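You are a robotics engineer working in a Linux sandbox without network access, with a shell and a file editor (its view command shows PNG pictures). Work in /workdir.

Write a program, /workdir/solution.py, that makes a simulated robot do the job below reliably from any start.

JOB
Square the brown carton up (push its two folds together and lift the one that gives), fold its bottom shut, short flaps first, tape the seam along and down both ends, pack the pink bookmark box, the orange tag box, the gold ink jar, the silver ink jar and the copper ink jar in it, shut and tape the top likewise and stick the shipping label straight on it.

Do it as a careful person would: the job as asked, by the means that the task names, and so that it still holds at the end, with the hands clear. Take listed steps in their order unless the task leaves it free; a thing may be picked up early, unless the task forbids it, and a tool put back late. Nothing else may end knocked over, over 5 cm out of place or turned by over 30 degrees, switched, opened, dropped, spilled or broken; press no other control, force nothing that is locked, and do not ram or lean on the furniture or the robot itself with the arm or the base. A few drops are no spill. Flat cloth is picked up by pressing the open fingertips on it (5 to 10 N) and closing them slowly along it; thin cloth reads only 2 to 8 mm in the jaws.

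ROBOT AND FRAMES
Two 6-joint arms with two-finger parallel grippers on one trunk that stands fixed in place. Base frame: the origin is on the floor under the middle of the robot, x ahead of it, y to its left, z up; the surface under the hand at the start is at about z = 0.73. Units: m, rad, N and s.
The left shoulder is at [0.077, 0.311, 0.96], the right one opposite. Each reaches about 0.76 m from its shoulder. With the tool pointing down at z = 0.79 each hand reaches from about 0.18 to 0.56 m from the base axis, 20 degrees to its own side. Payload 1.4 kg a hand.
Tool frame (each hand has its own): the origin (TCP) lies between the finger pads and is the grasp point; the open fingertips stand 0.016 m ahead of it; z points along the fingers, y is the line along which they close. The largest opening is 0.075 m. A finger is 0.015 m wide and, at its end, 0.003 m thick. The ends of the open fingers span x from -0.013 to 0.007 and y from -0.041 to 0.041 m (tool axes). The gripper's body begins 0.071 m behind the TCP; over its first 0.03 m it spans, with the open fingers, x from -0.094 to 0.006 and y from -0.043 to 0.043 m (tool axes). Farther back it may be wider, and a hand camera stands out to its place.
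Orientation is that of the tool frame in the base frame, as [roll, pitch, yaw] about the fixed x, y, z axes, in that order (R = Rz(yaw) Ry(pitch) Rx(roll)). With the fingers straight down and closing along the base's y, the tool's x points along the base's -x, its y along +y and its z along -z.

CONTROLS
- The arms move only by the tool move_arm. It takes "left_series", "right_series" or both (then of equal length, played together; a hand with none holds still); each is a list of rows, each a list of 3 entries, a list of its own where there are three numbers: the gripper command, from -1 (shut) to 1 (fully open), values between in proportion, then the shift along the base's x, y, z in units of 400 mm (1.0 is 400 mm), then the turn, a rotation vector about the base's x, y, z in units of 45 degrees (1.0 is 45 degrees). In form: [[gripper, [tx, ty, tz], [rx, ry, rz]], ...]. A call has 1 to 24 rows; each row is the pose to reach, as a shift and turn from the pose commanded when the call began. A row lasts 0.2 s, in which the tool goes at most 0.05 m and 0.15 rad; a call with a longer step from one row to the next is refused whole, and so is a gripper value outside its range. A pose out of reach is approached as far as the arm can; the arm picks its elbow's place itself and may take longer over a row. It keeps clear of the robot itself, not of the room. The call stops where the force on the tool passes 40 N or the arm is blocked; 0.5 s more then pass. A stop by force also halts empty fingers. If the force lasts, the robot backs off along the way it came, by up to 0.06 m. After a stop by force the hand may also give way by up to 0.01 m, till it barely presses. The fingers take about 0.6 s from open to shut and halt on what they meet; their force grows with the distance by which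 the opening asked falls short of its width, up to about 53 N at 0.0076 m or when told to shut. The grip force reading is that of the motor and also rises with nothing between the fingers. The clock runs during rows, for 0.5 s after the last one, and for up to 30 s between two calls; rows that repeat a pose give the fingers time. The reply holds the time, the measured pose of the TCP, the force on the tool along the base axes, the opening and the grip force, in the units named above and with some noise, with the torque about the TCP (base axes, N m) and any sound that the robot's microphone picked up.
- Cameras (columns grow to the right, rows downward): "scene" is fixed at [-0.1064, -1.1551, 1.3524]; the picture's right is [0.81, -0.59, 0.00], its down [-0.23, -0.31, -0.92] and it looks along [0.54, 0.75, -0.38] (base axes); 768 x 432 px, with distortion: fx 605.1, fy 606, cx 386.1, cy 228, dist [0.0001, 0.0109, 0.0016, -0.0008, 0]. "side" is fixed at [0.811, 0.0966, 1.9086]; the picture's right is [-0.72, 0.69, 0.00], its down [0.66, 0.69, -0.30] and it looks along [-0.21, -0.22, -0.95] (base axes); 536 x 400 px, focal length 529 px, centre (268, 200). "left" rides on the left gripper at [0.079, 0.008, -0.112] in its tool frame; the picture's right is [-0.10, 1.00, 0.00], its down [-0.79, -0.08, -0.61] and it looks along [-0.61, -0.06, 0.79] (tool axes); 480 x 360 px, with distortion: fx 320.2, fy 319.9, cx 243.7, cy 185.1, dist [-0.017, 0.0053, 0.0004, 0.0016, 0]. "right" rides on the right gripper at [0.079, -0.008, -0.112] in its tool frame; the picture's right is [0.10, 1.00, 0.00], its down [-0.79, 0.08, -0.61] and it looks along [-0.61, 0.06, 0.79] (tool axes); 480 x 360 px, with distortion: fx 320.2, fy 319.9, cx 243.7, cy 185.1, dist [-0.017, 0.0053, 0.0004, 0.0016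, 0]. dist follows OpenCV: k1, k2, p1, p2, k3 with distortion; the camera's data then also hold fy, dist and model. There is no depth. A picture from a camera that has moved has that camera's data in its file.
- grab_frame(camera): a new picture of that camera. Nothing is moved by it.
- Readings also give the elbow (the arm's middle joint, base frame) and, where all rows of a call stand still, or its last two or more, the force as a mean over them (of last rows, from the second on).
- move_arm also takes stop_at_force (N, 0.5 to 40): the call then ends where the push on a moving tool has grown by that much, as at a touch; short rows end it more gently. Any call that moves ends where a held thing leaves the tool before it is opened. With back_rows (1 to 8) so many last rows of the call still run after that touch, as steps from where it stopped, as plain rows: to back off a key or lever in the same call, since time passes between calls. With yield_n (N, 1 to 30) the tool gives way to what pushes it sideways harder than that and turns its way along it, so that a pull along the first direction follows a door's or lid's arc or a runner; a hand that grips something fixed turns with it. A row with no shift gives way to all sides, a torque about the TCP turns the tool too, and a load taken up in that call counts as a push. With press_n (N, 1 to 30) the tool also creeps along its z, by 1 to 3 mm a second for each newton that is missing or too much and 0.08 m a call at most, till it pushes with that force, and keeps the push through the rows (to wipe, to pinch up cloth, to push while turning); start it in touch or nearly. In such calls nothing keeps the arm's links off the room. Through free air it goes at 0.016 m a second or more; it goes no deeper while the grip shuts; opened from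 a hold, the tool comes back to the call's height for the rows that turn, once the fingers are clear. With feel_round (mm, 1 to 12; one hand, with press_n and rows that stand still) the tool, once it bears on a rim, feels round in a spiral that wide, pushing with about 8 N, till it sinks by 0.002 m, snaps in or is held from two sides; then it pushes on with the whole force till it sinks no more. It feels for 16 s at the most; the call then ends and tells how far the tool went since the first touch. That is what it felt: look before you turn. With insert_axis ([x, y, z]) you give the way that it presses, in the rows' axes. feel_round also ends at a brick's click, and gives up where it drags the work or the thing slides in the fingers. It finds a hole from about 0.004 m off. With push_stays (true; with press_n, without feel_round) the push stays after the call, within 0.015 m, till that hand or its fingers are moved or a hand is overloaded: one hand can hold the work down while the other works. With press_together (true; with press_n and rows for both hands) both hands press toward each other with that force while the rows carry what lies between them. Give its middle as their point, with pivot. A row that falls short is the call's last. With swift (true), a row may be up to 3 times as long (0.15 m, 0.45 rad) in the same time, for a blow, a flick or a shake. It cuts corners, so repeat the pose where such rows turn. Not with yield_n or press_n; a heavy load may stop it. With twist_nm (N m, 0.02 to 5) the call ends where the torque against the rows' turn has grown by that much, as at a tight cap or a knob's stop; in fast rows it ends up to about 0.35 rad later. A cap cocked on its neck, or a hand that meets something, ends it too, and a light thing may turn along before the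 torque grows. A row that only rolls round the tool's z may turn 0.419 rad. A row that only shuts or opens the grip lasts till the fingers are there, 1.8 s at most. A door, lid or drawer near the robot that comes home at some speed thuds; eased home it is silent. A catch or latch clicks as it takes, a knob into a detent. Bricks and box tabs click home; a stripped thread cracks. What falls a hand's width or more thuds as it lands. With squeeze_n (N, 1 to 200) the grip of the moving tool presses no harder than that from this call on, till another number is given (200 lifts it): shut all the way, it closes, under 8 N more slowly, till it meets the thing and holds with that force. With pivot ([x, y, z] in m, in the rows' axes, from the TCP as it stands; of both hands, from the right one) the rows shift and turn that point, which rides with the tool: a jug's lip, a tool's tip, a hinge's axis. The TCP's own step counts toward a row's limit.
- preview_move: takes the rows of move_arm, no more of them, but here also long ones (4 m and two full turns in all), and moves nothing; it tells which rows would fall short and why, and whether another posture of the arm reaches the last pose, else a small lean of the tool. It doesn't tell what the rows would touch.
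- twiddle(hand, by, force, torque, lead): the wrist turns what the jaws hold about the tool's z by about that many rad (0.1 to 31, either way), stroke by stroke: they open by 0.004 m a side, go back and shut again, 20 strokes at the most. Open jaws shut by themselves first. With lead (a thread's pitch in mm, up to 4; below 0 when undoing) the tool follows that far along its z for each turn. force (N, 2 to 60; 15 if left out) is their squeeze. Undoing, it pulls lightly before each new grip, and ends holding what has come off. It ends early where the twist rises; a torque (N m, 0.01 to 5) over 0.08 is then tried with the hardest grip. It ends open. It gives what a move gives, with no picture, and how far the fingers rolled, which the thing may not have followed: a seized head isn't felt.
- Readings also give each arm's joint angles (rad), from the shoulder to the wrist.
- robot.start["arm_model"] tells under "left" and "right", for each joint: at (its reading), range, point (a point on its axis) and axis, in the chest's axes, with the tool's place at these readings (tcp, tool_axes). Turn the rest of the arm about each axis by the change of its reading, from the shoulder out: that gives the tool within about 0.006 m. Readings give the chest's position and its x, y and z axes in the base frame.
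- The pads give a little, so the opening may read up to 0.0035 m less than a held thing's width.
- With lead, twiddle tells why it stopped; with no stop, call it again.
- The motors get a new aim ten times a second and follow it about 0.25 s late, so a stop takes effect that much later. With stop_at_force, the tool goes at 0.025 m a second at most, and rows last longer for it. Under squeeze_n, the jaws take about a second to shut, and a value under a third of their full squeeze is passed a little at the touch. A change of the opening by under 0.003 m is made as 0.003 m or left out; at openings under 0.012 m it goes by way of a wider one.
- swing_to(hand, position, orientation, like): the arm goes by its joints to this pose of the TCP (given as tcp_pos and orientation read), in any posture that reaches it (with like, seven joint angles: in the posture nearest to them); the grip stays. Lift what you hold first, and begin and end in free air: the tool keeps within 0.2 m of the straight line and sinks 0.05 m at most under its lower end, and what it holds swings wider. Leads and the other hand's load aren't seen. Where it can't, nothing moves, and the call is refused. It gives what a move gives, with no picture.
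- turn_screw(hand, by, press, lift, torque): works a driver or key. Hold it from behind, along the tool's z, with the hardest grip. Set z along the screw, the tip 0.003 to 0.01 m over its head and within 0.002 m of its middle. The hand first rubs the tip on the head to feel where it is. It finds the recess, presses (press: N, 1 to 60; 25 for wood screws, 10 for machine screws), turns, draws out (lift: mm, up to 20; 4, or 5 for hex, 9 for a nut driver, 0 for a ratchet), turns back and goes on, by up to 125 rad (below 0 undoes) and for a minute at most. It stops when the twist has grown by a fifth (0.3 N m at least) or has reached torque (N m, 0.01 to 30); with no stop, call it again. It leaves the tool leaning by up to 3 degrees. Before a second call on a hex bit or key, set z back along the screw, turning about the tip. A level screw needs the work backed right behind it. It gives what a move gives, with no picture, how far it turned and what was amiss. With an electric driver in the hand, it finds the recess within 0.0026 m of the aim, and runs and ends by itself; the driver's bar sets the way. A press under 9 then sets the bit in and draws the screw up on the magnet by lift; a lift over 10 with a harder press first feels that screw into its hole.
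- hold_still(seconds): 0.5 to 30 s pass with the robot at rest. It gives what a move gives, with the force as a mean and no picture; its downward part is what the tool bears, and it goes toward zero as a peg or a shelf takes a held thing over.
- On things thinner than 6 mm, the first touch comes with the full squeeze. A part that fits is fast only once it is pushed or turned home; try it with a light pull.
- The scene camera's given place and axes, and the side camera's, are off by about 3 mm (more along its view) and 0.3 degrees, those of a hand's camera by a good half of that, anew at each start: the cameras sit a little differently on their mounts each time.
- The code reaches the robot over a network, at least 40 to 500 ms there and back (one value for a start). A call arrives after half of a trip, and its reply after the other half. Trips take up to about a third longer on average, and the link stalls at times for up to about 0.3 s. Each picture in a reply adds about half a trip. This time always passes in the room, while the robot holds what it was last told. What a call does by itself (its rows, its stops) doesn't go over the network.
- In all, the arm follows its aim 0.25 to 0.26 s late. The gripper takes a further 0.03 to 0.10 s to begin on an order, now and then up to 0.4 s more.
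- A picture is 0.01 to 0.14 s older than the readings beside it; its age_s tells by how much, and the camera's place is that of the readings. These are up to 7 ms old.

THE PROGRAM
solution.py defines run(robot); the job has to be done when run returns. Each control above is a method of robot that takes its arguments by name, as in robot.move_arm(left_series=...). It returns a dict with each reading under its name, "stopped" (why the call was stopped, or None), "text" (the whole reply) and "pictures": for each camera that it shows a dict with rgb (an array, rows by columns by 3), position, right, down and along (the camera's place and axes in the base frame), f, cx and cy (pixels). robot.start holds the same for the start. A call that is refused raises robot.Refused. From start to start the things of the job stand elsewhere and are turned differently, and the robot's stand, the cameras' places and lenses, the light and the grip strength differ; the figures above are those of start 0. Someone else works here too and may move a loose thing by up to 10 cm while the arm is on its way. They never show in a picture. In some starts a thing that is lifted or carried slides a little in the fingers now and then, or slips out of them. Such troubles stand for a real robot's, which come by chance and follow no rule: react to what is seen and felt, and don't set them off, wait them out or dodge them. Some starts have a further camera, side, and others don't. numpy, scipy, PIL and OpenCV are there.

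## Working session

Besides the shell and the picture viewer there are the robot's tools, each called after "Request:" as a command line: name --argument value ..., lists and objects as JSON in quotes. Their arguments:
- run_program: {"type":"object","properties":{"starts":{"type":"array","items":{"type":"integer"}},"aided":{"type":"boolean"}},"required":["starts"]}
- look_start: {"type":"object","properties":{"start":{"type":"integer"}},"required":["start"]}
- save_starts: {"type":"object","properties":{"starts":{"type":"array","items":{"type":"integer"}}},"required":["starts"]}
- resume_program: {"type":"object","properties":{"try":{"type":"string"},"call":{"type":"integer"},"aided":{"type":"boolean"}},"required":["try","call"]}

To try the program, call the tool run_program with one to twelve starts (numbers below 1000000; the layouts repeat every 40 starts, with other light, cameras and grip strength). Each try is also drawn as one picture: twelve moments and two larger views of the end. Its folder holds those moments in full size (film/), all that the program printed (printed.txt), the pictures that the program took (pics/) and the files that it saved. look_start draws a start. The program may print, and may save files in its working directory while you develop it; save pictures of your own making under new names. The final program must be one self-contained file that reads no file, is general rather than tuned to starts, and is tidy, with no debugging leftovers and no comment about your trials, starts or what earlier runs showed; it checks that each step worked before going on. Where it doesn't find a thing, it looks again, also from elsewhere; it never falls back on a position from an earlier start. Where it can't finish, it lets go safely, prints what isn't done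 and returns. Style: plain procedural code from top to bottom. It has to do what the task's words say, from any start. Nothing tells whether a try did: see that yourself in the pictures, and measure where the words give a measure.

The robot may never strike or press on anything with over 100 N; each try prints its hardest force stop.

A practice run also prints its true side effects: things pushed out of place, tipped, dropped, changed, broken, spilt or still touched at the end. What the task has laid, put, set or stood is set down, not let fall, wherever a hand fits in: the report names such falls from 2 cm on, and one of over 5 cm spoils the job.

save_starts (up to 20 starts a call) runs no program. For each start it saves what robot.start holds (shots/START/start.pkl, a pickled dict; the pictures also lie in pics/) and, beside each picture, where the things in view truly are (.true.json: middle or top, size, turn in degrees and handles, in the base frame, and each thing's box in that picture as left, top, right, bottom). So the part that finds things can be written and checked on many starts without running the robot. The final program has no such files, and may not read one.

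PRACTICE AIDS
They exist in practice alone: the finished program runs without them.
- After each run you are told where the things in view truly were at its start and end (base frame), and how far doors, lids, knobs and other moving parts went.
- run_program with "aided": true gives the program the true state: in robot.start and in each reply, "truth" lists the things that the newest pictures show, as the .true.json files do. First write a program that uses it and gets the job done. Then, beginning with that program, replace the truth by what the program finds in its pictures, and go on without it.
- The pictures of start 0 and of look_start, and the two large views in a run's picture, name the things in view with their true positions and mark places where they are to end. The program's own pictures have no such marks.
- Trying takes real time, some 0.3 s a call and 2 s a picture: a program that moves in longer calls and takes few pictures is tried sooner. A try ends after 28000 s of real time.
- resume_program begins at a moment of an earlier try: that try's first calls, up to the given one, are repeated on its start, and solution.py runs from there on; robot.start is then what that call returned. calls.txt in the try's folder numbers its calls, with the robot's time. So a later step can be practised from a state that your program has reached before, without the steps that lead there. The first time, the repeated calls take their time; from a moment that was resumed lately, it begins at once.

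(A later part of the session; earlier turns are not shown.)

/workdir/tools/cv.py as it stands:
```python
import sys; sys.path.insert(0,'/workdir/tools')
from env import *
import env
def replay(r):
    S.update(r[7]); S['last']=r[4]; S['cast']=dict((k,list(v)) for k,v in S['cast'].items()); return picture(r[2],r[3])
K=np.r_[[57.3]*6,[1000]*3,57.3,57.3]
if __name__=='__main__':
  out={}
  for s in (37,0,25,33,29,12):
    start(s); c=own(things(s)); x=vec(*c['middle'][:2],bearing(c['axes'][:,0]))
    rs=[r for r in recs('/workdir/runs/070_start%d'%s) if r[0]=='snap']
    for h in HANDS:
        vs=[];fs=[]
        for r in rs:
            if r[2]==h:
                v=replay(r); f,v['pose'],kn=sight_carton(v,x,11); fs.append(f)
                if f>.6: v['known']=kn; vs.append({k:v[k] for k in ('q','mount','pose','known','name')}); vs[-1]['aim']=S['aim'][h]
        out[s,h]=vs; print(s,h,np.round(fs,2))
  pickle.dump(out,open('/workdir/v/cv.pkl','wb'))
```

```bash
cd /workdir && cat src/survey.py src/square.py src/carton.py; cat tools/jd.py
```

```text
# ---------------------------------------------------------------- calibration

FAULT_SPREAD = vec(0.02, 0.035, 0.035, 0.07, 0.07, 0.1, 0.018, 0.014, 0.004, 0.012, 0.012)


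def vantage_points(hand, parts, count):
    """Joint angles, as different as can be, from which a hand's camera sees the flat carton."""
    at, axes = camera_mount(hand)
    sight, outline = unit(axes @ vec(0, -0.17, 1)), np.vstack(vertices(parts))
    R = np.concatenate([tool_axes()] * 3)
    p = outline.mean(0) - np.repeat([0.3, 0.36, 0.43], len(tool_axes()))[:, None] * (R @ sight) - R @ at
    local = ((outline - p[:, None]) @ R - at) @ axes
    shown = ((np.abs(local[..., 0]) < 0.72 * local[..., 2]) & (np.abs(local[..., 1] + 0.12 * local[..., 2]) < 0.42 * local[..., 2])).mean(1)
    good = (pose_costs(hand, p, R, obstacles(), S['want'][OTHER[hand]], 0) < 1.0) & (p[:, 2] > TABLE + 0.15) & ((R @ sight)[:, 2] < -0.55) & (shown > 0.75)
    q = joints(hand, p[good], R[good])
    if len(q) < count:
        raise Trouble('the %s camera cannot be brought over the carton' % hand)
    chosen = [q[((R @ sight)[good, 2] - shown[good]).argmin()]]
    while len(chosen) < count:
        chosen.append(q[np.min([np.linalg.norm((q - c) * vec(2, 1.5, 1.5, 1.2, 1.2, 0.6), axis=1) for c in chosen], 0).argmax()])
    for i in range(1, count):
        chosen[i:] = sorted(chosen[i:], key=lambda c: np.abs(c - chosen[i - 1]).max())
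    return chosen


def sight_carton(view, x, wide):
    """Corrects a view's pose by the flat carton; the pose may be off by wide degrees. Gives the share of the outline found, the pose and what is known of it."""
    p, R = view['pose']
    grid = np.linspace(-wide, wide, 15)
    spins = np.array([from_rotvec(R @ np.radians([a, b, c])) for a in grid for b in grid for c in grid[1::2]])
    scores = cover(view, flat_parts(x, 'warm'), lambda points: p + (points - p) @ spins, 0.012)
    view = dict(view, pose=(p, spins[np.argmax(scores)] @ R))
    balance(view, flat_parts(x))
    if view['name'] not in S['cast']:
        return 0, view['pose'], None
    parts, slop = flat_parts(x), (0.02, 0.06) if view['name'] in HANDS else (0.008, 0.005)
    _, found, change, information = refine(lambda _: parts, vec(), vec(), [view], [], [slop], (0.02, 0.012, 0.007, 0.004, 0.003, 0.002), 0.005)
    return found, nudged(view['pose'], change), information[:6, :6]


def fit_fault(hand, views):
    """The arm's faults that explain best where its camera was found to be."""
    def misses(fault):
        poses = [within(true_pose(hand, view['q'], fault), view['mount']) for view in views]
        return np.concatenate([view['weight'] @ np.r_[p - view['pose'][0], rotvec(R @ view['pose'][1].T)] for view, (p, R) in zip(views, poses)] + [fault / FAULT_SPREAD])

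    S['fault'][hand] = least_squares(misses, S['fault'][hand], x_scale=FAULT_SPREAD, loss='soft_l1', f_scale=2).x


def calibrate(hand, x):
    """Looks at the flat carton from several postures and learns how the arm's readings differ from where its hand is.
    Gives the carton's place and turn, with its two ends told apart."""
    views, S['grip'][hand], S['fault'][hand] = [], -1, np.zeros(11)
    for q in vantage_points(hand, flat_parts(x), 8):
        travel(hand, true_pose(hand, q), roughly=True)
        view = picture(hand)
        ways = [x] if views else [x, x + vec(0, 0, 180)]
        (found, view['pose'], information), way = max(((sight_carton(view, way, 11 if len(views) < 3 else 5), way) for way in ways), key=lambda r: r[0][0])
        log('sight', hand, round(found, 2), way)
        if found > 0.6:
            x = way
            view['weight'] = np.linalg.inv(np.linalg.cholesky(4 * np.linalg.inv(information) + np.diag(np.repeat([0.001, 0.003], 3) ** 2)))
            views.append(view)
            fit_fault(hand, views)
    log('   fault', np.round(S['fault'][hand] * np.r_[[57.3] * 6, [1000] * 3, 57.3, 57.3], 1))
    if len(views) < 5:
        raise Trouble('the %s camera does not see the flat carton well' % hand)
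    return x


def find_flat(views):
    """The flat carton's place and turn, and the share of its outline that the views show."""
    step, yaws, _ = SEARCH['flat']
    x = search(lambda x: flat_parts(x, 'warm'), views, [], vec(0.48, -0.2), (0.25, 0.35), step, yaws)[0]
    for view in views:
        balance(view, flat_parts(x))
    return max((refine(flat_parts, x + vec(0, 0, a), vec(0.02, 0.02, 5), views, [], slops(views), (0.015, 0.008, 0.004, 0.003))[:2] for a in (0, 180)), key=lambda fit: fit[1])


def see_flat(views):
    """Whether the carton lies flat about where it was; if so, its place is noted."""
    c = S['carton']
    x = vec(*c['middle'][:2], bearing(c['axes'][:, 0]))
    for start in [x] + search(lambda x: flat_parts(x, 'warm'), views, [], x, (0.15, 0.15), 0.012, x[2] + np.arange(-48, 49, 8)):
        x, found = refine(flat_parts, start, vec(0.02, 0.02, 5), views, known('carton'), slops(views), (0.015, 0.008, 0.004, 0.003))[:2]
        log('  flat', x, round(found, 2), error('flat', x))
        if found > 0.72:
            note_carton(flat_carton(x))
            return True
    return False


def table_edge(views):
    """Where the table's front edge runs: the line across the base's x, before the tray, at which the views' brightness steps most."""
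    xs, ys = corners(S['things']['tray'])[:, 0].min() + np.arange(-0.09, -0.012, 0.002), np.arange(-0.65, 0.35, 0.02)
    points, scores = np.stack(np.broadcast_arrays(xs[:, None], ys, TABLE), -1), 0
    for view in views:
        before, behind = [sample(view['look'], pixels(view, points + side * EX)[0]) for side in (-0.004, 0.004)]
        shown = in_sight(view, points.reshape(-1, 3), known()).reshape(points.shape[:2])
        step = cv2.blur((behind - before) / (behind + before + 1)[..., :1] * shown[..., None], (7, 1))
        scores += np.minimum(np.linalg.norm(step, axis=-1), 0.2).sum(1)
    log('edge', xs[scores.argmax()], xs[-1], (scores / scores.max() * 9).astype(int)[::3])
    return xs[scores.argmax()]


def fence():
    """Keeps the arms off the back of the table and off what lies left of the tray, where other people's things stand."""
    side = corners(S['things']['tray'])[:, 1].max()
    S['things']['beyond'] = [box([S['edge'] + 0.72, 0, TABLE], np.eye(3), [0.25, 1, 0.3]), box([0.7, side + 0.34, TABLE], np.eye(3), [0.5, 0.3, 0.11])]


def survey():
    """Calibrates the arms and cameras on the flat carton and finds the things of the job."""
    S['things'], S['nudge'], S['cast'] = {'beyond': [box([0.7, 0, TABLE], np.eye(3), [0.5, 1, 0.11])]}, {}, {}
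    for hand in HANDS:
        park(hand)
    fixed = [picture(name) for name in S['fixed']]
    x, found = find_flat(fixed)
    if found < SEARCH['flat'][2]:
        x, found = find_flat([look_down(vec(0.45, -0.2, 0))])
    log('flat', x, found, error('flat', x))
    if found < SEARCH['flat'][2]:
        raise Trouble('the flat carton is not to be found')
    S['things']['beyond'].append(box([x[0] + 0.55, 0, 0.9], np.eye(3), [0.25, 1, 0.2]))
    views = []
    for hand, spots in (('right', [(0.05, -0.33)]), ('left', [(-0.04, 0.34), (0.14, 0.3)])):
        x = calibrate(hand, x)
        views += [look_down(vec(x[0] + ahead, x[1] + aside, 0), hand=hand) for ahead, aside in spots]
    for view in fixed:
        _, (p, R), _ = sight_carton(view, x, 1)
        S['nudge'][view['name']] = np.r_[p - view['pose'][0], rotvec(R @ view['pose'][1].T)]
    views += [picture(name) for name in S['fixed']]
    note_carton(flat_carton(x))
    if not see_flat(views[3:]) or np.linalg.norm((S['carton']['middle'] - x)[:2]) > 0.008:
        raise Trouble('the flat carton was moved')
    for name in ('gun', 'label', 'tray') + tuple(SIZES)[:3] + ('copper', 'silver'):
        seek(name, views)
    S['edge'], S['home'] = table_edge(views), S['at']['gun']
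    fence()


# ---------------------------------------------------------------- squaring the carton up

FACE = vec(0.007, 0, 0.016)


def slid(c, x, share=1.0):
    """The carton a share of the way to a place and turn."""
    return moved(c, rot(EZ, share * wrap(x[2] - bearing(c['axes'][:, 0]))), by=share * vec(*(x[:2] - c['middle'][:2]), 0))


def near_tray(*points):
    """What speaks against fingertips at these points of the table, as they may catch the tray's rim."""
    return (max(0.022 - gaps(np.array(points), S['things']['tray']).min(), 0) / 0.004) ** 2


def span():
    return np.linalg.norm(tip('left') - tip('right'))


def clasp_way(hand, states, side, height, force):
    """The poses in which a hand's fingertips press on one side of the carton through its states, and their cost.
    The side is given by its place in the carton's own axes."""
    stages, boxes, extra = [], obstacles('carton'), 0
    for s in states:
        at, into, R = (s['middle'] + s['axes'] @ side) * vec(1, 1, 0) + height * EZ, -unit(s['axes'] @ side), tool_axes()
        overhang = (hand_shape(hand, 0)[:4, :3] @ (into @ R).T).max(0) - (TIP_CORNERS @ (into @ R).T).max(0)
        R = R[(overhang < 0.003) & (R[:, 2, 2] < -0.72)]
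        p = np.c_[touching(at, R, into)[0][:, :2], touching(at, R, -EZ)[0][:, 2]]
        stages.append(dict(poses=(p, R), opening=0, boxes=boxes[1:], soft=plates(s), force=force * into / 2, off=0.02 * (EZ - into)))
        extra = max(extra, near_tray(at, at - 0.008 * into))
    way, cost = plan(hand, stages)
    return way, cost + extra


def slide(x, sides, height, force):
    """Clasps the carton between the two hands' fingertips, at one of these sides and the opposite one,
    and slides it toward a place and turn as far as the arms allow."""
    c, best = S['carton'], (60, None)
    for share, extra in ((1, 0), (0.65, 6), (0.35, 14)):
        states = [slid(c, x, t) for t in np.linspace(0, share, 4)]
        for i, side in enumerate(sides):
            side = side * np.sign((c['axes'] @ side)[1])
            (left, cost), (right, cost2) = clasp_way('left', states, side, height, force), clasp_way('right', states, -side, height, force)
            best = min(best, (cost + cost2 + extra + 3 * i, dict(left=left, right=right), states, side), key=lambda b: b[0])
        if best[0] < extra + 7:
            break
    must(best[1], 'the hands cannot clasp the carton')
    _, ways, states, side = best
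    log('slide', 'cost %.1f' % best[0], c['middle'], round(bearing(c['axes'][:, 0])), '->', states[-1]['middle'], round(bearing(states[-1]['axes'][:, 0])), x, side)

    def at(i, gap, rise, inward=0):
        out = states[i]['axes'] @ unit(side)
        return {h: [shifted(ways[h][i], sign * gap * out + rise * EZ) + (-sign * inward * out,)] for h, sign in (('left', 1), ('right', -1))}

    for hand, way in at(0, 0.02, 0.03).items():
        S['grip'][hand] = -1
        travel(hand, way[0][:2])
    must(see_carton() < 0.015, 'the carton was moved')
    S['maybe'] = states[1:]
    move(**at(0, 0.014, 0.008), step=0.015)
    settle(*HANDS, tries=1)
    move(**at(0, 0.013, 0), step=0.003)
    settle(*HANDS, tries=1)
    move(**at(0, -0.008, 0), step=0.004, rest=0)
    for i in range(len(states)):
        move(**at(i, -0.008, 0, force), step=0.012, turn=0.08, rest=3 if i == 3 else 0)
        log('   span %.0f' % (1000 * (span() - 2 * np.linalg.norm(side))))
        if span() < 2 * np.linalg.norm(side) - 0.022:
            break
    move(**at(i, 0.006, 0.003), rest=0)
    move(**at(i, 0.02, 0.03), step=0.012)
    note_carton(states[i])


def stop_pose(foot, u, twist, height, lean=28):
    """The left fingers as a stop at the carton's left fold. At this lean their upper edge is as high as the fold's crease."""
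    return touching(foot + height * EZ, rot(EZ, twist) @ rot(cross(u, EZ), -lean) @ frame(-EZ, cross(EZ, u)), -EZ)


def lifter_pose(foot, u, opened, lean, tilt, twist=0):
    """The flat of the right fingers leaning over the fold that gives."""
    a = np.radians(opened)
    fold = foot - LONG * u + WIDE * (np.sin(a) * EZ - np.cos(a) * u) - min(opened / 15, 1) * (0.002 * EZ + 0.003 * u)
    return tip_at(fold + 0.001 * EZ, rot(cross(u, EZ), -lean) @ frame(-EZ, rot(EZ, twist) @ u) @ rot(EX, tilt), FACE)


def diagonal_push(u, opened, force, down):
    a = np.radians(opened)
    slope = min(np.tan(0.6 * a), WIDE * np.sin(a) / (LONG + WIDE * np.cos(a))) if opened < 90 else 0.7
    return -force * u - down * EZ, force * (u - slope * EZ)


def reopened(c, opened):
    """The lying carton opened to another angle, the wall on the table staying where it is."""
    s = dict(c, opened=float(opened))
    return moved(s, by=folds(c)[0] - folds(s)[0])


def fold_foot(c):
    return folds(c)[1] * vec(1, 1, 0) + TABLE * EZ + 0.001 * c['axes'][:, 0]


def squaring_ways(c):
    """How hard it is for the soft arms to push the carton's folds together where it lies, and the best leans of the two hands for it."""
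    foot, u, boxes = fold_foot(c), c['axes'][:, 0], obstacles('carton')[1:]

    def strained(hand, at, force):
        return (max(lead(hand, at, force * (c['opened'] < 30)) - 0.11, 0) / 0.01) ** 2

    stop, cost = easiest('left', [(abs(twist) / 30 + strained('left', stop_pose(foot, u, twist, 0), -22 * u - 10 * EZ),
                                   [(*stop_pose(foot + 0.012 * u, u, twist, h), twist) for h in (0, 0.04)]) for twist in range(-20, 51, 10)], boxes, 0)
    lifter, cost2 = easiest('right', [(abs(tilt) / 40 + twist / 20 + strained('right', lifter_pose(foot, u, 10, 12, tilt, twist), 25 * u),
                                       [(*lifter_pose(foot, u, a, 14, tilt, twist), tilt, twist) for a in (0, 75)]) for tilt in range(-30, 31, 10) for twist in (0, 15, 30)], boxes, 0)
    return cost + cost2 + near_tray(foot + 0.02 * u), stop[0][2], lifter[0][2:]


def squaring_place():
    """The place and turn at which the flat carton is squared most easily, with its cost."""
    c, side = S['carton'], corners(S['things']['tray'])[:, 1].min()
    outline = np.array([[a, 0, b] for a in np.linspace(-1, 1, 9) for b in np.linspace(-1, 1, 5)]) * vec((LONG + WIDE) / 2, 0, TALL / 2 + FLAP)
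    places = []
    for x in [vec(ahead, side - aside, yaw) for ahead in max(S['edge'] + 0.065, 0.36) + np.arange(0, 0.05, 0.02) for aside in (0.21, 0.24, 0.27) for yaw in range(60, 86, 5)]:
        s = slid(c, x)
        clear = gaps(s['middle'] + outline @ s['axes'].T, obstacles('carton')[1:]).min()
        if clear > 0.008:
            places.append((squaring_ways(s)[0] + (max(0.025 - clear, 0) / 0.01) ** 2, x))
    return min(places, key=lambda place: place[0]) if places else (np.inf, None)


def bring_to_square():
    """Slides the flat carton to where it is squared more easily, as long as that gains something."""
    (least, x), before = squaring_place(), np.inf
    for _ in range(5):
        cost = squaring_ways(S['carton'])[0]
        log('squaring here %.1f there %.1f' % (cost, least), x)
        if cost < max(least + 1.5, 4) or before - 1 < cost < 15:
            return
        slide(x, [(LONG + WIDE) / 2 * EX, (TALL / 2 + FLAP) * EZ], TABLE, 4)
        see_carton(free='right')
        before = cost


def lift_fold(twist, spin):
    """The left fingers stop one fold; the right ones push the other toward it and lift it to 75 degrees. Gives the place of the stop."""
    c = S['carton']
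    u, first = c['axes'][:, 0], c['opened'] if c['opened'] > 8 else 0
    foot = fold_foot(c) + 0.012 * u

    def lifter(opened, lean, by):
        return shifted(lifter_pose(foot, u, opened, lean, *spin), by)

    S['grip'] = {hand: -1 for hand in HANDS}
    travel('left', stop_pose(foot + 0.006 * u, u, twist, 0.04))
    travel('right', lifter(first, 12, 0.04 * EZ - 0.032 * u))
    must(see_carton() < 0.008, 'the carton was moved')
    move(left=[stop_pose(foot + 0.002 * u, u, twist, 0.008)], right=[lifter(first, 12, 0.009 * EZ - 0.026 * u)], step=0.015)
    settle(*HANDS, tries=2)
    move(left=[stop_pose(foot, u, twist, -0.002) + (-3 * EZ,)], right=[lifter(first, 12, 0.001 * EZ - 0.026 * u)], step=0.003)
    push(left=-8 * EZ)
    go('right', lifter(first, 12, 0.001 * EZ), step=0.003)
    push(left=-4 * u - 8 * EZ, right=7 * u)
    S['maybe'] = [reopened(c, a) for a in (15, 30, 45, 60)]
    ahead = u * ((tip('right') - within(goal('right'), (FACE, np.eye(3)))[0]) @ u)
    if not first:
        go('right', lifter(0, 12, ahead + 0.02 * EZ), step=0.005)
        must(push(left=-20 * u - 10 * EZ, right=24 * u), 'the hands cannot push the folds together')
        # The fold gives most easily when the fingers lie flat on its edge, so they are rocked through that lean.
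        go('right', *[lifter(0, lean, ahead + 0.02 * EZ) for lean in (1, 12)], turn=0.02)
    flat = span()
    for opened, force in ((15, 23), (20, 20), (25, 17), (30, 14), (40, 10), (50, 7), (60, 5), (75, 4)):
        left, right = diagonal_push(u, opened, force, 3 + force / 4)
        if opened > first:
            must(move(left=[stop_pose(foot, u, twist, -0.002) + (0.85 * left,)], right=[lifter(opened, 14, ahead) + (right,)], step=0.01, rest=0), 'the carton does not give')
        if opened == 40 and not first and span() > flat:
            go('right', lifter(20, 14, ahead) + (8 * u,), lifter(0, 12, ahead + 0.004 * EZ), step=0.01)
            push(left=-4 * EZ, right=0 * u)
            raise Trouble('the fold does not give')
    note_carton(moved(reopened(c, 75), by=0.012 * u))
    must(see_carton() < 0.04, 'the fold did not lift')
    return foot


def overbend(foot, u, twist, spin):
    """Leads the half open carton to where the arms can press it well past square, so that it stays square when it springs back."""
    u2 = heading(120)
    foot2 = bench()[0] + vec(0, -0.04, TABLE) + LONG / 2 * u2
    late = easiest('right', [(abs(t) / 80, [(*lifter_pose(foot2, u2, a, lean, t), t) for a, lean in ((75, 5), (100, 14), (135, 25))]) for t in range(-50, 51, 10)],
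                   obstacles('carton')[1:], 0)[0][0][2]

    def lean_on(t, opened, force, off=0):
        at, way = foot + (foot2 - foot) * t, heading(bearing(u) + t * wrap(bearing(u2) - bearing(u)))
        left, right = diagonal_push(way, opened, force, 0)
        lifter = lifter_pose(at, way, opened, np.interp(opened, [80, 100, 135], [14 - 9 * t, 14, 25]), spin[0] + (late - spin[0]) * t, spin[1] * (1 - t))
        stop = stop_pose(at, way, twist * (1 - t), np.interp(opened, [75, 90], [0.004, 0.02]), np.interp(opened, [75, 90], [28, 62]))
        move(left=[stop + (left,)], right=[shifted(lifter, off * EZ) + (right,)], step=0.01, rest=0)

    for t, opened in ((0.1, 75), (0.4, 75), (0.7, 75), (1, 75), (1, 90), (1, 105), (1, 120), (1, 135)):
        lean_on(t, opened, 4)
    stay(*HANDS, rows=10)
    for opened, off in ((120, 0), (105, 0.002), (95, 0.008), (90, 0.018)):
        lean_on(1, opened, 0, off)
    move(left=[shifted(goal('left'), 0.04 * u2 + 0.03 * EZ)], right=[shifted(goal('right'), 0.01 * EZ - 0.04 * u2)])
    c = reopened(S['carton'], 86)
    note_carton(moved(c, rot(EZ, bearing(u2) - bearing(c['axes'][:, 0])), fold_foot(c), foot2 - fold_foot(c)))
    S['maybe'] = [reopened(S['carton'], a) for a in (30, 45, 60)]


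def square_up():
    view_carton()
    if S['carton']['opened'] < 8:
        bring_to_square()
    if S['carton']['opened'] < 76:
        u, (cost, twist, spin) = S['carton']['axes'][:, 0], squaring_ways(S['carton'])
        log('square', twist, spin, 'cost %.1f' % cost)
        S['point']['right'] = FACE
        overbend(lift_fold(twist, spin), u, twist, spin)
        S['point']['right'] = TIP
        view_carton()
    must(S['carton']['opened'] >= 76, 'the carton does not stay square')


# ---------------------------------------------------------------- the carton's model

LONG, WIDE, TALL, CARD, FLAP = 0.22, 0.15, 0.101, 0.0035, 0.0763


def carton(middle, axes, opened, flaps):
    """Axes: along the long walls, across them, bottom to top. Flaps: four at the bottom, four at the top, in degrees inward."""
    return {'middle': np.asarray(middle, float), 'axes': axes, 'opened': float(opened), 'flaps': np.asarray(flaps, float)}


def folds(c):
    """The middles of the four folds; wall k runs from fold k to the next, and walls 0 and 2 are the long ones."""
    u, v, _ = c['axes'].T
    half = WIDE / 2 * (np.sin(np.radians(c['opened'])) * v - np.cos(np.radians(c['opened'])) * u)
    return c['middle'] + np.array([-LONG / 2 * u - half, LONG / 2 * u - half, LONG / 2 * u + half, -LONG / 2 * u + half])


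def hinge(c, k):
    """Middle of the hinge of flap k, with the directions along it, out of the wall and out of the carton's end."""
    a, b = folds(c)[[k % 4, (k + 1) % 4]]
    along, end = unit(b - a), c['axes'][:, 2] * (1 if k > 3 else -1)
    out = cross(along, c['axes'][:, 2])
    return (a + b) / 2 + out * CARD / 2 + end * (0.047 if k % 2 else 0.051), along, out, end


def flap_frame(c, k, angle=None):
    """The hinge of flap k, the direction from it to the flap's edge and the flap's outer normal."""
    at, _, out, end = hinge(c, k)
    a = np.radians(c['flaps'][k] if angle is None else angle)
    return at, np.cos(a) * end - np.sin(a) * out, np.cos(a) * out + np.sin(a) * end


def plates(c):
    """The four walls and the eight flaps as boxes."""
    walls, flaps = [], []
    for k in range(8):
        at, along, out, end = hinge(c, k)
        _, reach, normal = flap_frame(c, k)
        half = (WIDE if k % 2 else LONG) / 2
        flaps.append(box(at + reach * FLAP / 2, np.stack([along, reach, normal], 1), [half - 0.003, FLAP / 2, CARD / 2]))
        if k < 4:
            walls.append(box(at - end * ((at - c['middle']) @ end), np.stack([along, end, out], 1), [half, TALL / 2, CARD / 2]))
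    return walls + flaps


def moved(c, turn=np.eye(3), about=None, by=0):
    about = c['middle'] if about is None else about
    return dict(c, middle=about + turn @ (c['middle'] - about) + by, axes=turn @ c['axes'])


def corners(boxes):
    signs = np.array([[x, y, z] for x in (-1, 1) for y in (-1, 1) for z in (-1, 1)])
    return np.vstack([middle + (signs * half) @ axes.T for middle, axes, half in boxes])


def on_table(c):
    return moved(c, by=(TABLE - corners(plates(c))[:, 2].min()) * EZ)


def bench():
    """The carton's working place, on the table and clear of the tray, and the turn of its long walls that suits both arms there."""
    place = vec(max(np.clip(S['edge'] + 0.16, 0.43, 0.445), S['edge'] + 0.065), min(-0.2, corners(S['things']['tray'])[:, 1].min() - 0.155), 0)
    return place, bearing(place - shoulder('right')) - 59


def note_carton(c):
    S['carton'], S['things']['carton'] = c, plates(c)
"""collects hand views of the jars"""
from cv import *
import glob
out=[]
for d in sorted(glob.glob('/workdir/runs/0[89]*')):
    try: rs=[r for r in recs(d) if r[0]=='snap' and r[2] in HANDS and len(r)>7]
    except Exception as e: continue
    k=0
    for r in rs:
        S.update(r[7]); S['last']=dict(r[4]); T=truth()
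        if 'silver ink jar' not in T or not S.get('cast',{}).get(r[2]): continue
        t=T['silver ink jar']
        if t['centre'][2]>.757: continue
        try: v=replay(r)
        except Exception: continue
        P=vec(*t['centre'][:2],.774)+0.018*np.array([heading(a) for a in range(0,360,30)]); s=P.mean(0)-v['pose'][0]
        w=in_sight(v,P,known('silver')).mean()*v['K'][0,0]*s[2]**2/np.linalg.norm(s)**3
        if w>300 and (w>600 or k<2): k+=1; out.append((d[-12:],w,r))
print(len(out),sum(o[1]>600 for o in out),len({o[0] for o in out}))
pickle.dump(out,open('/workdir/v/jd.pkl','wb'))
ims=[]
for d,w,r in out[::max(1,len(out)//72)][:72]:
    v=replay(r); t=truth()['silver ink jar']; uv,z=pixels(v,vec(*t['centre'][:2],.77)[None]); h=int(.04/z[0]*320)
    im=cv2.getRectSubPix(r[3]['rgb'][...,::-1].copy(),(2*h,2*h),tuple(uv[0].tolist())); ims.append(cv2.resize(im,(100,100)))
mosaic(ims,12,100)
```

```bash
cd /workdir && cat src/base.py
```

```text
import numpy as np
import cv2
from scipy.ndimage import map_coordinates
from scipy.optimize import least_squares
from scipy.spatial.transform import Rotation

S = {}
HANDS = ('left', 'right')
OTHER = {'left': 'right', 'right': 'left'}
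EX, EY, EZ = np.eye(3)
TABLE = 0.73
LOW = np.array([-2.58, -1.535, 0.035, -1.535, -1.535, -2.059])
HIGH = np.array([2.58, 2.059, 3.05, 1.535, 1.535, 2.059])
DRAG = np.radians([0.42, 1.0, 1.0, 1.0, 1.1, 0.85])
STIFF = np.array([80.0, 80.0, 80.0, 10.0, 10.0, 10.0])
TIP = np.array([0.001, 0.0, 0.016])
TIP_CORNERS = np.array([[x, y, 0.016] for x in (-0.004, 0.007) for y in (-0.002, 0.002)])


class Trouble(Exception):
    pass


# ---------------------------------------------------------------- geometry

def vec(*a):
    return np.array(a, float)


def unit(v):
    v = np.asarray(v, float)
    return v / np.linalg.norm(v)


def heading(deg):
    return vec(np.cos(np.radians(deg)), np.sin(np.radians(deg)), 0)


def bearing(v):
    return np.degrees(np.arctan2(v[1], v[0]))


def wrap(deg, period=360):
    return (deg + period / 2) % period - period / 2


def from_rotvec(v):
    a = np.sqrt(v[0] * v[0] + v[1] * v[1] + v[2] * v[2])
    if a < 1e-12:
        return np.eye(3)
    K = np.array([[0, -v[2], v[1]], [v[2], 0, -v[0]], [-v[1], v[0], 0]]) / a
    return np.eye(3) + np.sin(a) * K + (1 - np.cos(a)) * K @ K


def rot(axis, deg):
    return from_rotvec(unit(axis) * np.radians(deg))


def turns(axis, a):
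    """Rotations about base axis number axis, for an array of angles."""
    M, i, j = np.zeros(np.shape(a) + (3, 3)), (axis + 1) % 3, (axis + 2) % 3
    M[..., axis, axis] = 1
    M[..., i, i] = M[..., j, j] = np.cos(a)
    M[..., j, i], M[..., i, j] = np.sin(a), -np.sin(a)
    return M


def rotvec(R):
    return Rotation.from_matrix(R).as_rotvec()


def cross(a, b):
    return vec(a[1] * b[2] - a[2] * b[1], a[2] * b[0] - a[0] * b[2], a[0] * b[1] - a[1] * b[0])


def frame(z, x):
    z = unit(z)
    x = unit(np.asarray(x, float) - z * np.dot(x, z))
    return np.stack([x, cross(z, x), z], 1)


def between(a, b, t):
    return a[0] + (b[0] - a[0]) * t, from_rotvec(rotvec(b[1] @ a[1].T) * t) @ a[1]


def shifted(a, by):
    return a[0] + by, a[1]


def within(outer, inner):
    return outer[0] + outer[1] @ inner[0], outer[1] @ inner[1]


def tip_at(p, R, tip=TIP):
    return np.asarray(p, float) - R @ tip, R


def touching(p, R, into):
    """The tool pose whose shut fingertips just meet a surface at p, pressing along into."""
    ahead = ((TIP_CORNERS - TIP) @ (into @ R)[..., None]).max(-2)
    return p - ahead * into - R @ TIP, R


# ---------------------------------------------------------------- the arms' model

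def shoulder(hand):
    return vec(0.06, 0.3 if hand == 'left' else -0.3, 0.96)


def links(hand, q):
    """Elbow, wrist and tool pose of the nominal arm at these joint angles."""
    turn, upper, lower = turns(2, q[..., 0]), q[..., 1, None], q[..., 1, None] + q[..., 2, None] - 0.2402
    ahead = turn[..., 0]
    elbow = shoulder(hand) + (0.02 + 0.264 * np.sin(upper)) * ahead + 0.264 * np.cos(upper) * EZ
    wrist = elbow + 0.2522 * (np.sin(lower) * ahead + np.cos(lower) * EZ)
    link = turn @ turns(1, q[..., 1] + q[..., 2] + q[..., 3] - np.pi / 2)
    R = (link @ turns(2, q[..., 4]) @ turns(0, q[..., 5]))[..., ::-1] * vec(-1, 1, 1)
    return elbow, wrist, wrist + 0.074 * link[..., 0] + 0.1663 * R[..., 2] + 0.044 * R[..., 0], R


def forward(hand, q):
    return links(hand, q)[2:]


def inverse(hand, p, R):
    """The joint angles of the nominal arm for a tool pose; the elbow comes out beyond straight where it is too far."""
    x, z = R[..., 0], R[..., 2]
    w = p - 0.1663 * z - 0.044 * x - shoulder(hand)
    q1 = np.arctan2(w[..., 1], w[..., 0])
    turn = turns(2, q1)
    q5 = np.arcsin(np.clip((z * turn[..., 1]).sum(-1), -1, 1))
    pitch = (np.arctan2(-z[..., 2], (z * turn[..., 0]).sum(-1)) + 2) % (2 * np.pi) - 2
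    link = turn @ turns(1, pitch) @ turns(2, q5)
    q6 = np.arctan2((x * link[..., 1]).sum(-1), -(x * link[..., 2]).sum(-1))
    r, h = np.hypot(w[..., 0], w[..., 1]) - 0.02 - 0.074 * np.cos(pitch), w[..., 2] + 0.074 * np.sin(pitch)
    c = (r * r + h * h - 0.264 ** 2 - 0.2522 ** 2) / (2 * 0.264 * 0.2522)
    bend = np.where(c < 1, np.arccos(np.clip(c, -1, 1)), 1 - c)
    q2 = np.arctan2(r, h) - np.arctan2(0.2522 * np.sin(bend), 0.264 + 0.2522 * np.cos(bend))
    q3 = bend + 0.2402
    return np.stack([q1, q2, q3, pitch - (q2 + q3 - np.pi / 2), q5, q6], -1)


def true_pose(hand, q, fault=None):
    """Where the tool really is at these joint readings, given the arm's joint offsets and the shift and tilt of its base."""
    fault = S['fault'][hand] if fault is None else fault
    p, R = forward(hand, q + fault[:6])
    B = from_rotvec(vec(fault[9], fault[10], 0))
    return shoulder(hand) + (p - shoulder(hand)) @ B.T + fault[6:9], B @ R


def joints(hand, p, R):
    """The joint readings that bring the tool to a true pose."""
    fault = S['fault'][hand]
    B = from_rotvec(vec(-fault[9], -fault[10], 0))
    return inverse(hand, shoulder(hand) + (p - fault[6:9] - shoulder(hand)) @ B.T, B @ R) - fault[:6]


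def strain(hand, q, force, point):
    """How far the soft joints must be led for a point of the tool to push with this force."""
    p, R = forward(hand, q + np.vstack([np.zeros(6), np.eye(6) * 1e-4]))
    tips = p + R @ point
    return (tips[1:] - tips[0]) @ force / 1e-4 / STIFF


def lead(hand, at, force, point=TIP):
    """How far the tool's aim must lie beyond a pose for a point of it to push with this force."""
    q = joints(hand, *at)
    return np.linalg.norm(forward(hand, q + strain(hand, q, force, point))[0] - forward(hand, q)[0])


def slack(q):
    """How far the joints stay from their ends (rad); below 0 they are out of range."""
    return np.minimum(np.minimum(q - LOW, HIGH - q).min(-1), q[..., 2] - 0.45)


def room(hand, p, R):
    return slack(joints(hand, p, R))


def read_pose(hand, reply=None):
    r = reply or S['last']
    return vec(*r[hand + '_tcp_pos']), Rotation.from_euler('xyz', r[hand + '_orientation']).as_matrix()


def read_joints(hand):
    return inverse(hand, *read_pose(hand))


def pose(hand):
    return true_pose(hand, read_joints(hand))


def goal(hand):
    return true_pose(hand, S['want'][hand])


def tip(hand):
    p, R = pose(hand)
    return p + R @ S['point'][hand]


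def lag(hand):
    p, R = goal(hand)
    return np.linalg.norm(tip(hand) - p - R @ S['point'][hand])


def width(hand):
    return S['last'][hand + '_gripper_width']


# ---------------------------------------------------------------- moving

def begin(robot):
    S.update(robot=robot, last=robot.start, things={}, at={}, maybe=[], taken={}, packed=[], heard='', cast={}, nudge={}, fixed=[name for name in robot.start['pictures'] if name not in HANDS])
    for key in ('aim', 'want'):
        S[key] = {h: read_joints(h) for h in HANDS}
    for key, n in (('fault', 11), ('way', 6), ('trim', 6), ('push', 3), ('load', 4), ('held', (0, 4))):
        S[key] = {h: np.zeros(n) for h in HANDS}
    S['grip'] = {h: 1.0 for h in HANDS}
    S['point'] = {h: TIP for h in HANDS}


def steps(a, b, step, turn):
    return max(1, int(np.ceil(max(np.linalg.norm(b[0] - a[0]) / step, np.linalg.norm(rotvec(b[1] @ a[1].T)) / turn))))


def play(plan, **options):
    """Runs equally long lists of (joint angles, push) for one hand or both, leading each joint by its friction and load."""
    aims = {}
    for h, path in plan.items():
        if min(slack(q) for q, _ in path) < min(0.02, slack(S['want'][h]) - 0.03):
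            raise Trouble('a pose is out of the %s arm\'s reach' % h)
    for h, path in plan.items():
        aims[h] = [forward(h, S['aim'][h])]
        for q, push in path:
            S['way'][h] = np.clip(S['way'][h] + (q - S['want'][h]) / 0.005, -1, 1)
            S['trim'][h] = S['trim'][h] * np.exp(-np.abs(q - S['want'][h]).max() / 0.6)
            more = DRAG * S['way'][h] + S['trim'][h]
            more += strain(h, q, push, S['point'][h]) + strain(h, q, S['load'][h][3] * EZ, S['load'][h][:3])
            aims[h].append(forward(h, np.clip(q + more, np.maximum(LOW + 0.01, vec(-9, -9, 0.3, -9, -9, -9)), HIGH - 0.01)))
            S['want'][h], S['push'][h] = q, push
    rows = []
    for i in range(len(path)):
        n = max(steps(a[i], a[i + 1], 0.049, 0.147) for a in aims.values())
        rows += [{h: between(a[i], a[i + 1], (k + 1) / n) for h, a in aims.items()} for k in range(n)]
    for i in range(0, len(rows), 24):
        series = {}
        for h in plan:
            p0, R0 = forward(h, S['aim'][h])
            series[h + '_series'] = [[float(S['grip'][h]), ((row[h][0] - p0) / 0.4).tolist(), (rotvec(row[h][1] @ R0.T) / (np.pi / 4)).tolist()]
                                     for row in rows[i:i + 24]]
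            S['aim'][h] = inverse(h, *rows[i:i + 24][-1][h])
        reply = S['last'] = S['robot'].move_arm(**series, **options)
        trace(reply, plan)
        S['heard'] += str(reply.get('heard'))
        if reply['stopped'] or 'out of reach' in reply['text']:
            take_stock(plan, reply['stopped'])
            return False
    return True


def take_stock(moved, stopped):
    """After a call has ended early. A stop takes the lead off both arms, so the one that stood by has to press anew."""
    for hand in HANDS:
        q = read_joints(hand)
        if stopped:
            S['aim'][hand] = q
        elif hand in moved:
            S['aim'][hand] = q + DRAG * np.sign(S['aim'][hand] - q)
        if hand in moved:
            S['want'][hand] = q
            for key in ('way', 'trim', 'push'):
                S[key][hand] = S[key][hand] * 0
    for hand in HANDS:
        if stopped and S['push'][hand].any():
            stay(hand)
    S['last']['stopped'] = stopped


def move(step=0.03, turn=0.12, rest=1, options=None, **ways):
    """Moves one hand or both along straight lines through lists of (place, axes) or (place, axes, push); two lists go together."""
    count, plan = max(len(w) for w in ways.values()), {h: [] for h in ways}
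    for h, way in ways.items():
        way = [goal(h) + (S['push'][h],)] + list(way) + [way[-1]] * (count - len(way))
        for i in range(count):
            way[i + 1] = (tuple(way[i + 1]) + way[i][2:])[:3]
        ways[h] = way
    for i in range(count):
        n = max(max(steps(w[i], w[i + 1], step, turn), int(np.ceil(np.linalg.norm(w[i + 1][2] - w[i][2]) / 2))) for w in ways.values())
        for h, w in ways.items():
            plan[h] += [(joints(h, *between(w[i], w[i + 1], t)), w[i][2] + (w[i + 1][2] - w[i][2]) * t) for t in np.arange(1, n + 1) / n]
    return play({h: path + path[-1:] * rest for h, path in plan.items()}, **(options or {}))


def go(hand, *poses, **kw):
    return move(**{hand: poses}, **kw)


def must(done, what):
    if not done:
        raise Trouble(what)


def push(**forces):
    return move(**{h: [goal(h) + (f,)] for h, f in forces.items()})


def press(hand, at, force):
    """Presses down at a pose with as much of a force as the soft arm gives without taking itself for blocked."""
    force = min(force, force * 0.075 / (lead(hand, at, -force * EZ, S['point'][hand]) + 1e-9))
    must(any(go(hand, at + (-share * force * EZ,), step=0.01) for share in (1, 0.7)), 'the %s hand cannot press there' % hand)


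def stay(*hands, rows=2, **options):
    return play({h: [(S['want'][h], S['push'][h])] * rows for h in hands}, **options)


def settle(*hands, tol=0.0015, tries=3):
    """Leads the joints of hands in free air on till they stand where they are wanted."""
    for _ in range(tries):
        off = [h for h in hands if lag(h) > tol]
        if not off:
            return
        for h in off:
            miss = S['want'][h] - read_joints(h)
            miss[np.abs(miss) < 0.002] = 0
            way = S['way'][h]
            S['trim'][h] = np.clip(S['trim'][h] + 0.8 * miss * np.abs(way), -0.12, 0.12)
            S['way'][h] = np.where(miss == 0, way, np.sign(miss) * np.where(way * miss > 0, 1, 0.7))
        stay(*off)


def open_to(hand, opening):
    """Sets the opening that the fingers take with the next move."""
    S['grip'][hand] = np.clip(opening / 0.0375 - 1, -1, 1)


def grip(hand, opening, rows=3, **options):
    open_to(hand, opening)
    stay(hand, rows=rows, **options)
    return width(hand)


# ---------------------------------------------------------------- planning

def box(middle, axes, half):
    return np.asarray(middle, float), axes, np.asarray(half, float)


def obstacles(*but):
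    """The table, the robot's trunk and the known things as boxes, without those named."""
    fixed = [box([0.7, 0, TABLE - 0.2], np.eye(3), [0.55, 2, 0.2]), box([-0.12, 0, 0.59], np.eye(3), [0.3, 0.42, 0.3]),
             box([-0.19, 0, 0.9], np.eye(3), [0.3, 0.35, 0.1])]
    return fixed + [b for name, boxes in S['things'].items() if name not in but for b in boxes]


def hand_shape(hand, opening=None):
    """Balls that cover a hand and what it holds: tool x, y, z, radius and the gap that each should keep."""
    half = ((S['grip'][hand] + 1) * 0.0375 if opening is None else opening) / 2
    balls = []
    for d in np.arange(0.012, 0.088, 0.005):
        thick = 0.002 + 0.176 * d + 0.18 * max(0, d - 0.025)
        balls += [[x, y, 0.016 - d, 0, 0.13 * d] for x in (0.007, -0.004 - 0.9 * d) for y in (-half - thick, half + thick)]
    balls += [[0.002 - 0.45 * d, side * (half + 0.36 * d - 0.012), 0.016 - d, 0.01, 0.008] for d in (0.05, 0.072) for side in (-1, 1)]
    balls += [[x, y, -0.086, 0.016, 0.012] for x in (-0.08, -0.056, -0.032, -0.008) for y in (-0.03, 0, 0.03)]
    balls += [[0.079, 0, -0.115, 0.02, 0.012], [0.05, 0, -0.125, 0.01, 0.012], [0.02, 0, -0.13, 0.012, 0.012]]
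    balls += [[-0.044, 0, z, 0.036, 0.015] for z in (-0.125, -0.166, -0.2)]
    return np.vstack([balls, np.c_[S['held'][hand], np.full(len(S['held'][hand]), 0.012)]])


def arm_balls(hand, q, shape):
    """The middles of the balls of a hand and its arm at joint readings q, with their radii and gaps."""
    p, R = true_pose(hand, q)
    q = q + S['fault'][hand][:6]
    elbow, wrist = links(hand, q)[:2]
    link = turns(2, q[..., 0]) @ turns(1, q[..., 1] + q[..., 2] + q[..., 3] - np.pi / 2)
    motor = [wrist + link @ vec(x, 0, z) for x, z in ((0.074, 0.052), (0.074, 0.084), (0.035, 0.03))]
    arm = np.stack(motor + [wrist + (elbow - wrist) * t for t in (0, 0.25, 0.5, 0.75, 1)] + [elbow + (shoulder(hand) - elbow) * t for t in (0.2, 0.4)], -2)
    middles = np.concatenate([p[..., None, :] + shape[:, :3] @ R.swapaxes(-1, -2), arm], -2)
    return middles, np.r_[shape[:, 3], [0.033] * 3, [0.045] * 4, [0.06, 0.06, 0.05]], np.r_[shape[:, 4], [0.02] * 10]


def gaps(middles, boxes):
    """The distance of points from the nearest box; below 0 inside."""
    flat, best = middles.reshape(-1, 3).astype(np.float32), np.inf
    for middle, axes, half in boxes:
        d = np.abs(flat @ axes.astype(np.float32) - (middle @ axes).astype(np.float32)) - half.astype(np.float32)
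        outside = np.maximum(d, 0)
        best = np.minimum(best, np.sqrt(np.einsum('ij,ij->i', outside, outside)) + np.minimum(np.maximum(np.maximum(d[:, 0], d[:, 1]), d[:, 2]), 0))
    return best.reshape(middles.shape[:-1])


def apart(middles, hand, q):
    """The distance of points from an arm that stands at q."""
    others, radii, _ = arm_balls(hand, q, hand_shape(hand))
    keep = np.r_[np.arange(0, 64, 7), np.arange(64, len(radii))]
    d = np.sqrt(np.maximum((middles ** 2).sum(-1)[..., None] - 2 * middles @ others[keep].T + (others[keep] ** 2).sum(-1), 0))
    return (d - np.maximum(radii[keep], 0.012)).min(-1)


def crowding(hand, q, other):
    """The least distance from the axis of one hand to that of the other arm; the robot stops where it falls to about 0.12."""
    lines = []
    for h, angles in ((hand, q), (OTHER[hand], other)):
        elbow, wrist, p, R = links(h, angles)
        lines.append([np.stack([p, p + R @ vec(-0.044, 0, -0.086), p + R @ vec(-0.044, 0, -0.166)], -2)[..., None, :],
                      np.stack([elbow + (end - elbow) * t for end in (wrist, shoulder(h)) for t in np.arange(0, 0.9, 0.2)], -2)[..., None, :, :]])
    return np.minimum(*[np.linalg.norm(a[0] - b[1], axis=-1).min((-2, -1)) for a, b in (lines, lines[::-1])])


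def give(hand, p, R, force):
    """About how far the soft wrist gives when the tool pushes with a force."""
    lever = p - links(hand, joints(hand, p, R))[1]
    return np.linalg.norm(np.cross(lever, force), axis=-1) * np.linalg.norm(lever, axis=-1) / STIFF[3]


def tool_axes():
    """Orientations of the tool all over the lower half of the sphere."""
    if 'axes' not in S:
        S['axes'] = np.array([rot(heading(az + 90), -tilt) @ frame(-EZ, heading(spin))
                              for tilt in range(0, 91, 10) for az in np.linspace(0, 360, int(24 * np.sin(np.radians(tilt))) + 1, endpoint=False)
                              for spin in range(0, 360, 20)])
    return S['axes']


def pose_costs(hand, p, R, boxes, other=None, opening=None, soft=()):
    """What speaks against each of many tool poses: joints near their ends, boxes and the other arm too near.
    The fingers' ends may touch the soft boxes."""
    q = joints(hand, p, R)
    free = slack(q)
    cost, ok = np.full(len(q), np.inf), free > 0.08
    if ok.any():
        middles, radii, gap = arm_balls(hand, q[ok], hand_shape(hand, opening))
        d = gaps(middles, boxes)
        if len(soft):
            d[:, 12:] = np.minimum(d[:, 12:], gaps(middles[:, 12:], soft) + 0.003)
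        wrist = np.linalg.norm((middles[:, -7] - shoulder(hand))[:, :2], axis=1)
        cost[ok] = (np.maximum(0.45 - free[ok], 0) / 0.25) ** 2 + (np.maximum(0.16 - wrist, 0) / 0.03) ** 2
        cost[ok] += (np.maximum(0.16 - np.linalg.norm(middles[:, 64:86] - shoulder(hand), axis=-1).min(-1), 0) / 0.02) ** 2
        if other is not None:
            d = np.minimum(d, apart(middles, OTHER[hand], other) - 0.01)
            cost[ok] += (np.maximum(0.16 - crowding(hand, q[ok], other), 0) / 0.01) ** 2
        clear = ((d - radii) / gap).min(-1)
        cost[ok] += (np.maximum(1.3 - clear, 0) / 0.6) ** 2 + (np.maximum(0.5 - clear, 0) / 0.12) ** 2
    return cost


def touches(at, into, **more):
    """A stage at which the shut fingertips meet a surface."""
    return dict(poses=touching(at, tool_axes(), into), opening=0, **more)


def pinches(at, normal, opening, **more):
    """A stage at which the fingers close along a normal."""
    first = frame(cross(normal, vec(0.3, 0.2, 1)), normal)[:, [1, 0, 2]] * vec(-1, 1, 1)
    R = np.array([rot(normal, a) @ first * flip for a in range(0, 360, 5) for flip in (vec(1, 1, 1), vec(-1, -1, 1))])
    return dict(poses=(np.tile(at, (len(R), 1)), R), opening=opening, **more)


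def plan(hand, stages):
    """Picks a tool pose for each stage, so that the hand keeps clear and turns little.
    A stage holds poses, opening and boxes, and perhaps soft (boxes), other (the other arm's joints),
    off (a shift that the tool must be able to make), turn (which it should follow from the stage before) and force (with which it is to push)."""
    layers = []
    for stage in stages:
        p, R = stage['poses']
        cost = (give(hand, p, R, stage.get('force', np.zeros(3))) / 0.02) ** 2
        for at in [p] + ([p + stage['off']] if 'off' in stage else []):
            cost = cost + pose_costs(hand, at, R, stage['boxes'], stage.get('other'), stage['opening'], stage.get('soft', ()))
        keep = np.argsort(cost)[:500]
        keep = keep[cost[keep] < 60]
        if not len(keep):
            return None, np.inf
        total, came = cost[keep], None
        if layers:
            before, sofar, _ = layers[-1]
            turned = stage.get('turn', np.eye(3)) @ before[1]
            swing = np.arccos(np.clip((R[keep].reshape(-1, 9) @ turned.reshape(-1, 9).T - 1) / 2, -1, 1))
            options = sofar + (swing / 0.5) ** 2 + 0.6 * swing + 100 * (swing > 0.9)
            came, total = options.argmin(1), total + options.min(1)
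        layers.append(((p[keep], R[keep]), total, came))
    k, poses = layers[-1][1].argmin(), []
    cost = layers[-1][1][k]
    for (p, R), _, came in layers[::-1]:
        poses.insert(0, (p[k], R[k]))
        k = k if came is None else came[k]
    return poses, cost


def easiest(hand, ways, boxes, opening=None):
    """Of (extra cost, list of poses), the list that the arm can follow most easily, with its cost."""
    p, R = [np.array([at[i] for _, way in ways for at in way]) for i in (0, 1)]
    costs = pose_costs(hand, p, R, boxes, None, opening).reshape(len(ways), -1).max(1) + [extra for extra, _ in ways]
    return ways[costs.argmin()][1], costs.min()


def joint_line(corners, step):
    path = [corners[0][None]]
    for a, b in zip(corners, corners[1:]):
        n = int(np.abs(b - a).max() / step) + 1
        path.append(a + (b - a) * np.arange(1, n + 1)[:, None] / n)
    return np.vstack(path)


def travel(hand, target, roughly=False):
    """Takes a hand by its joints to a pose, on a way that keeps clear of the things and of the other arm.
    Where the robot will not go the whole way, it tries another; roughly, it is content with as far as it got."""
    for k in range(3):
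        if play({hand: [(q, np.zeros(3)) for q in free_way(hand, joints(hand, *target), k)]}) or roughly:
            return
        must(not S['last']['stopped'], 'the %s arm was stopped on its way' % hand)
    raise Trouble('the %s arm does not get where it should' % hand)


def free_way(hand, q1, seed):
    """Joint angles that lead to q1 clear of everything; with seed 0, the straight way is among those tried."""
    boxes, shape = obstacles(), hand_shape(hand)
    shape = np.vstack([shape, np.r_[TIP, 0.008, 0]])

    def clearance(q):
        (middles, radii, _), other = arm_balls(hand, q, shape), S['want'][OTHER[hand]]
        return np.minimum((np.minimum(gaps(middles, boxes), apart(middles, OTHER[hand], other) - 0.01) - radii).min(-1), crowding(hand, q, other) - 0.125)

    q0 = S['want'][hand]
    ends = np.maximum(clearance(np.array([q0, q1])), 0.004)
    ways, chance = [[q0, q1]][seed:], np.random.default_rng(seed)
    for k in range(80 * seed, 300):
        lift = [vec(0, -chance.uniform(0, 0.25 + k / 300), 0, 0, 0, 0) + chance.normal(0, 0.04 + k / 900, 6) for _ in range(2)]
        t = chance.uniform(0, 0.4, 2) * (k % 2)
        ways.append([q0, q0 + (q1 - q0) * t[0] + lift[0], q1 + (q0 - q1) * t[1] + lift[1], q1])
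    best = -np.inf, None
    for way in sorted(ways, key=lambda w: np.linalg.norm(np.diff(w, axis=0), axis=1).sum()):
        q = joint_line(way, 0.04)[1:]
        if slack(q).min() < min(0.08, slack(q0), slack(q1)):
            continue
        need = np.minimum(0.03, np.minimum(ends[0] - 0.003 + 0.06 * np.abs(q - q0).max(1), ends[1] - 0.003 + 0.06 * np.abs(q - q1).max(1)))
        best = max(best, ((clearance(q) - need).min(), way), key=lambda b: b[0])
        if best[0] >= 0:
            break
    log('travel', hand, round(best[0], 3), ends.round(3))
    if best[0] < -0.02:
        raise Trouble('the %s arm finds no free way' % hand)
    return list(joint_line(best[1], 0.1)[1:]) + [q1]


def let_off(hand):
    """Notes that a hand holds nothing."""
    S['held'][hand], S['load'][hand] = np.zeros((0, 4)), np.zeros(4)
    S['taken'].pop(hand, None)


def withdraw(hand, by):
    """Shifts the fingertips, leaning the tool as far as the arm needs to get there."""
    p, R = goal(hand)
    axis = cross(p - shoulder(hand), EZ)
    poses = [tip_at(p + R @ TIP + by, rot(axis, lean) @ R) for lean in (0, 6, -6, 12, -12, 18, 26, 34)]
    go(hand, max(poses, key=lambda pose: min(room(hand, *pose), 0.15)) + (np.zeros(3),))


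def park(hand):
    way = heading(10 if hand == 'left' else -25)
    travel(hand, tip_at(shoulder(hand) + 0.33 * way + 0.03 * EZ, frame(0.5 * way - EZ, -way)))


def camera_mount(hand):
    """The hand camera's place and its axes (right, down, along) in the tool frame."""
    s = 1 if hand == 'left' else -1
    right, along = vec(-0.10 * s, 1, 0), unit(vec(-0.61, -0.06 * s, 0.79))
    right = unit(right - along * (right @ along))
    return vec(0.079, 0.008 * s, -0.112), np.stack([right, cross(along, right), along], 1)


def aim_camera(hand, target, toward, distance):
    """Brings a hand's camera to look at a target, as nearly along toward as the arm allows."""
    at, axes = camera_mount(hand)
    sight = unit(axes @ vec(0, -0.22, 1))
    R = np.concatenate([tool_axes()] * 3)
    far = distance * np.repeat([1, 0.85, 1.2], len(tool_axes()))
    p = target - far[:, None] * (R @ sight) - R @ at
    cost = pose_costs(hand, p, R, obstacles(), S['want'][OTHER[hand]], 0.075) + 12 * (1 - R @ sight @ unit(toward)) + np.abs(far / distance - 1) * 2
    i = cost.argmin()
    log('aim', hand, cost[i].round(1), (R[i] @ sight).round(2), far[i])
    travel(hand, (p[i], R[i]), roughly=True)
```

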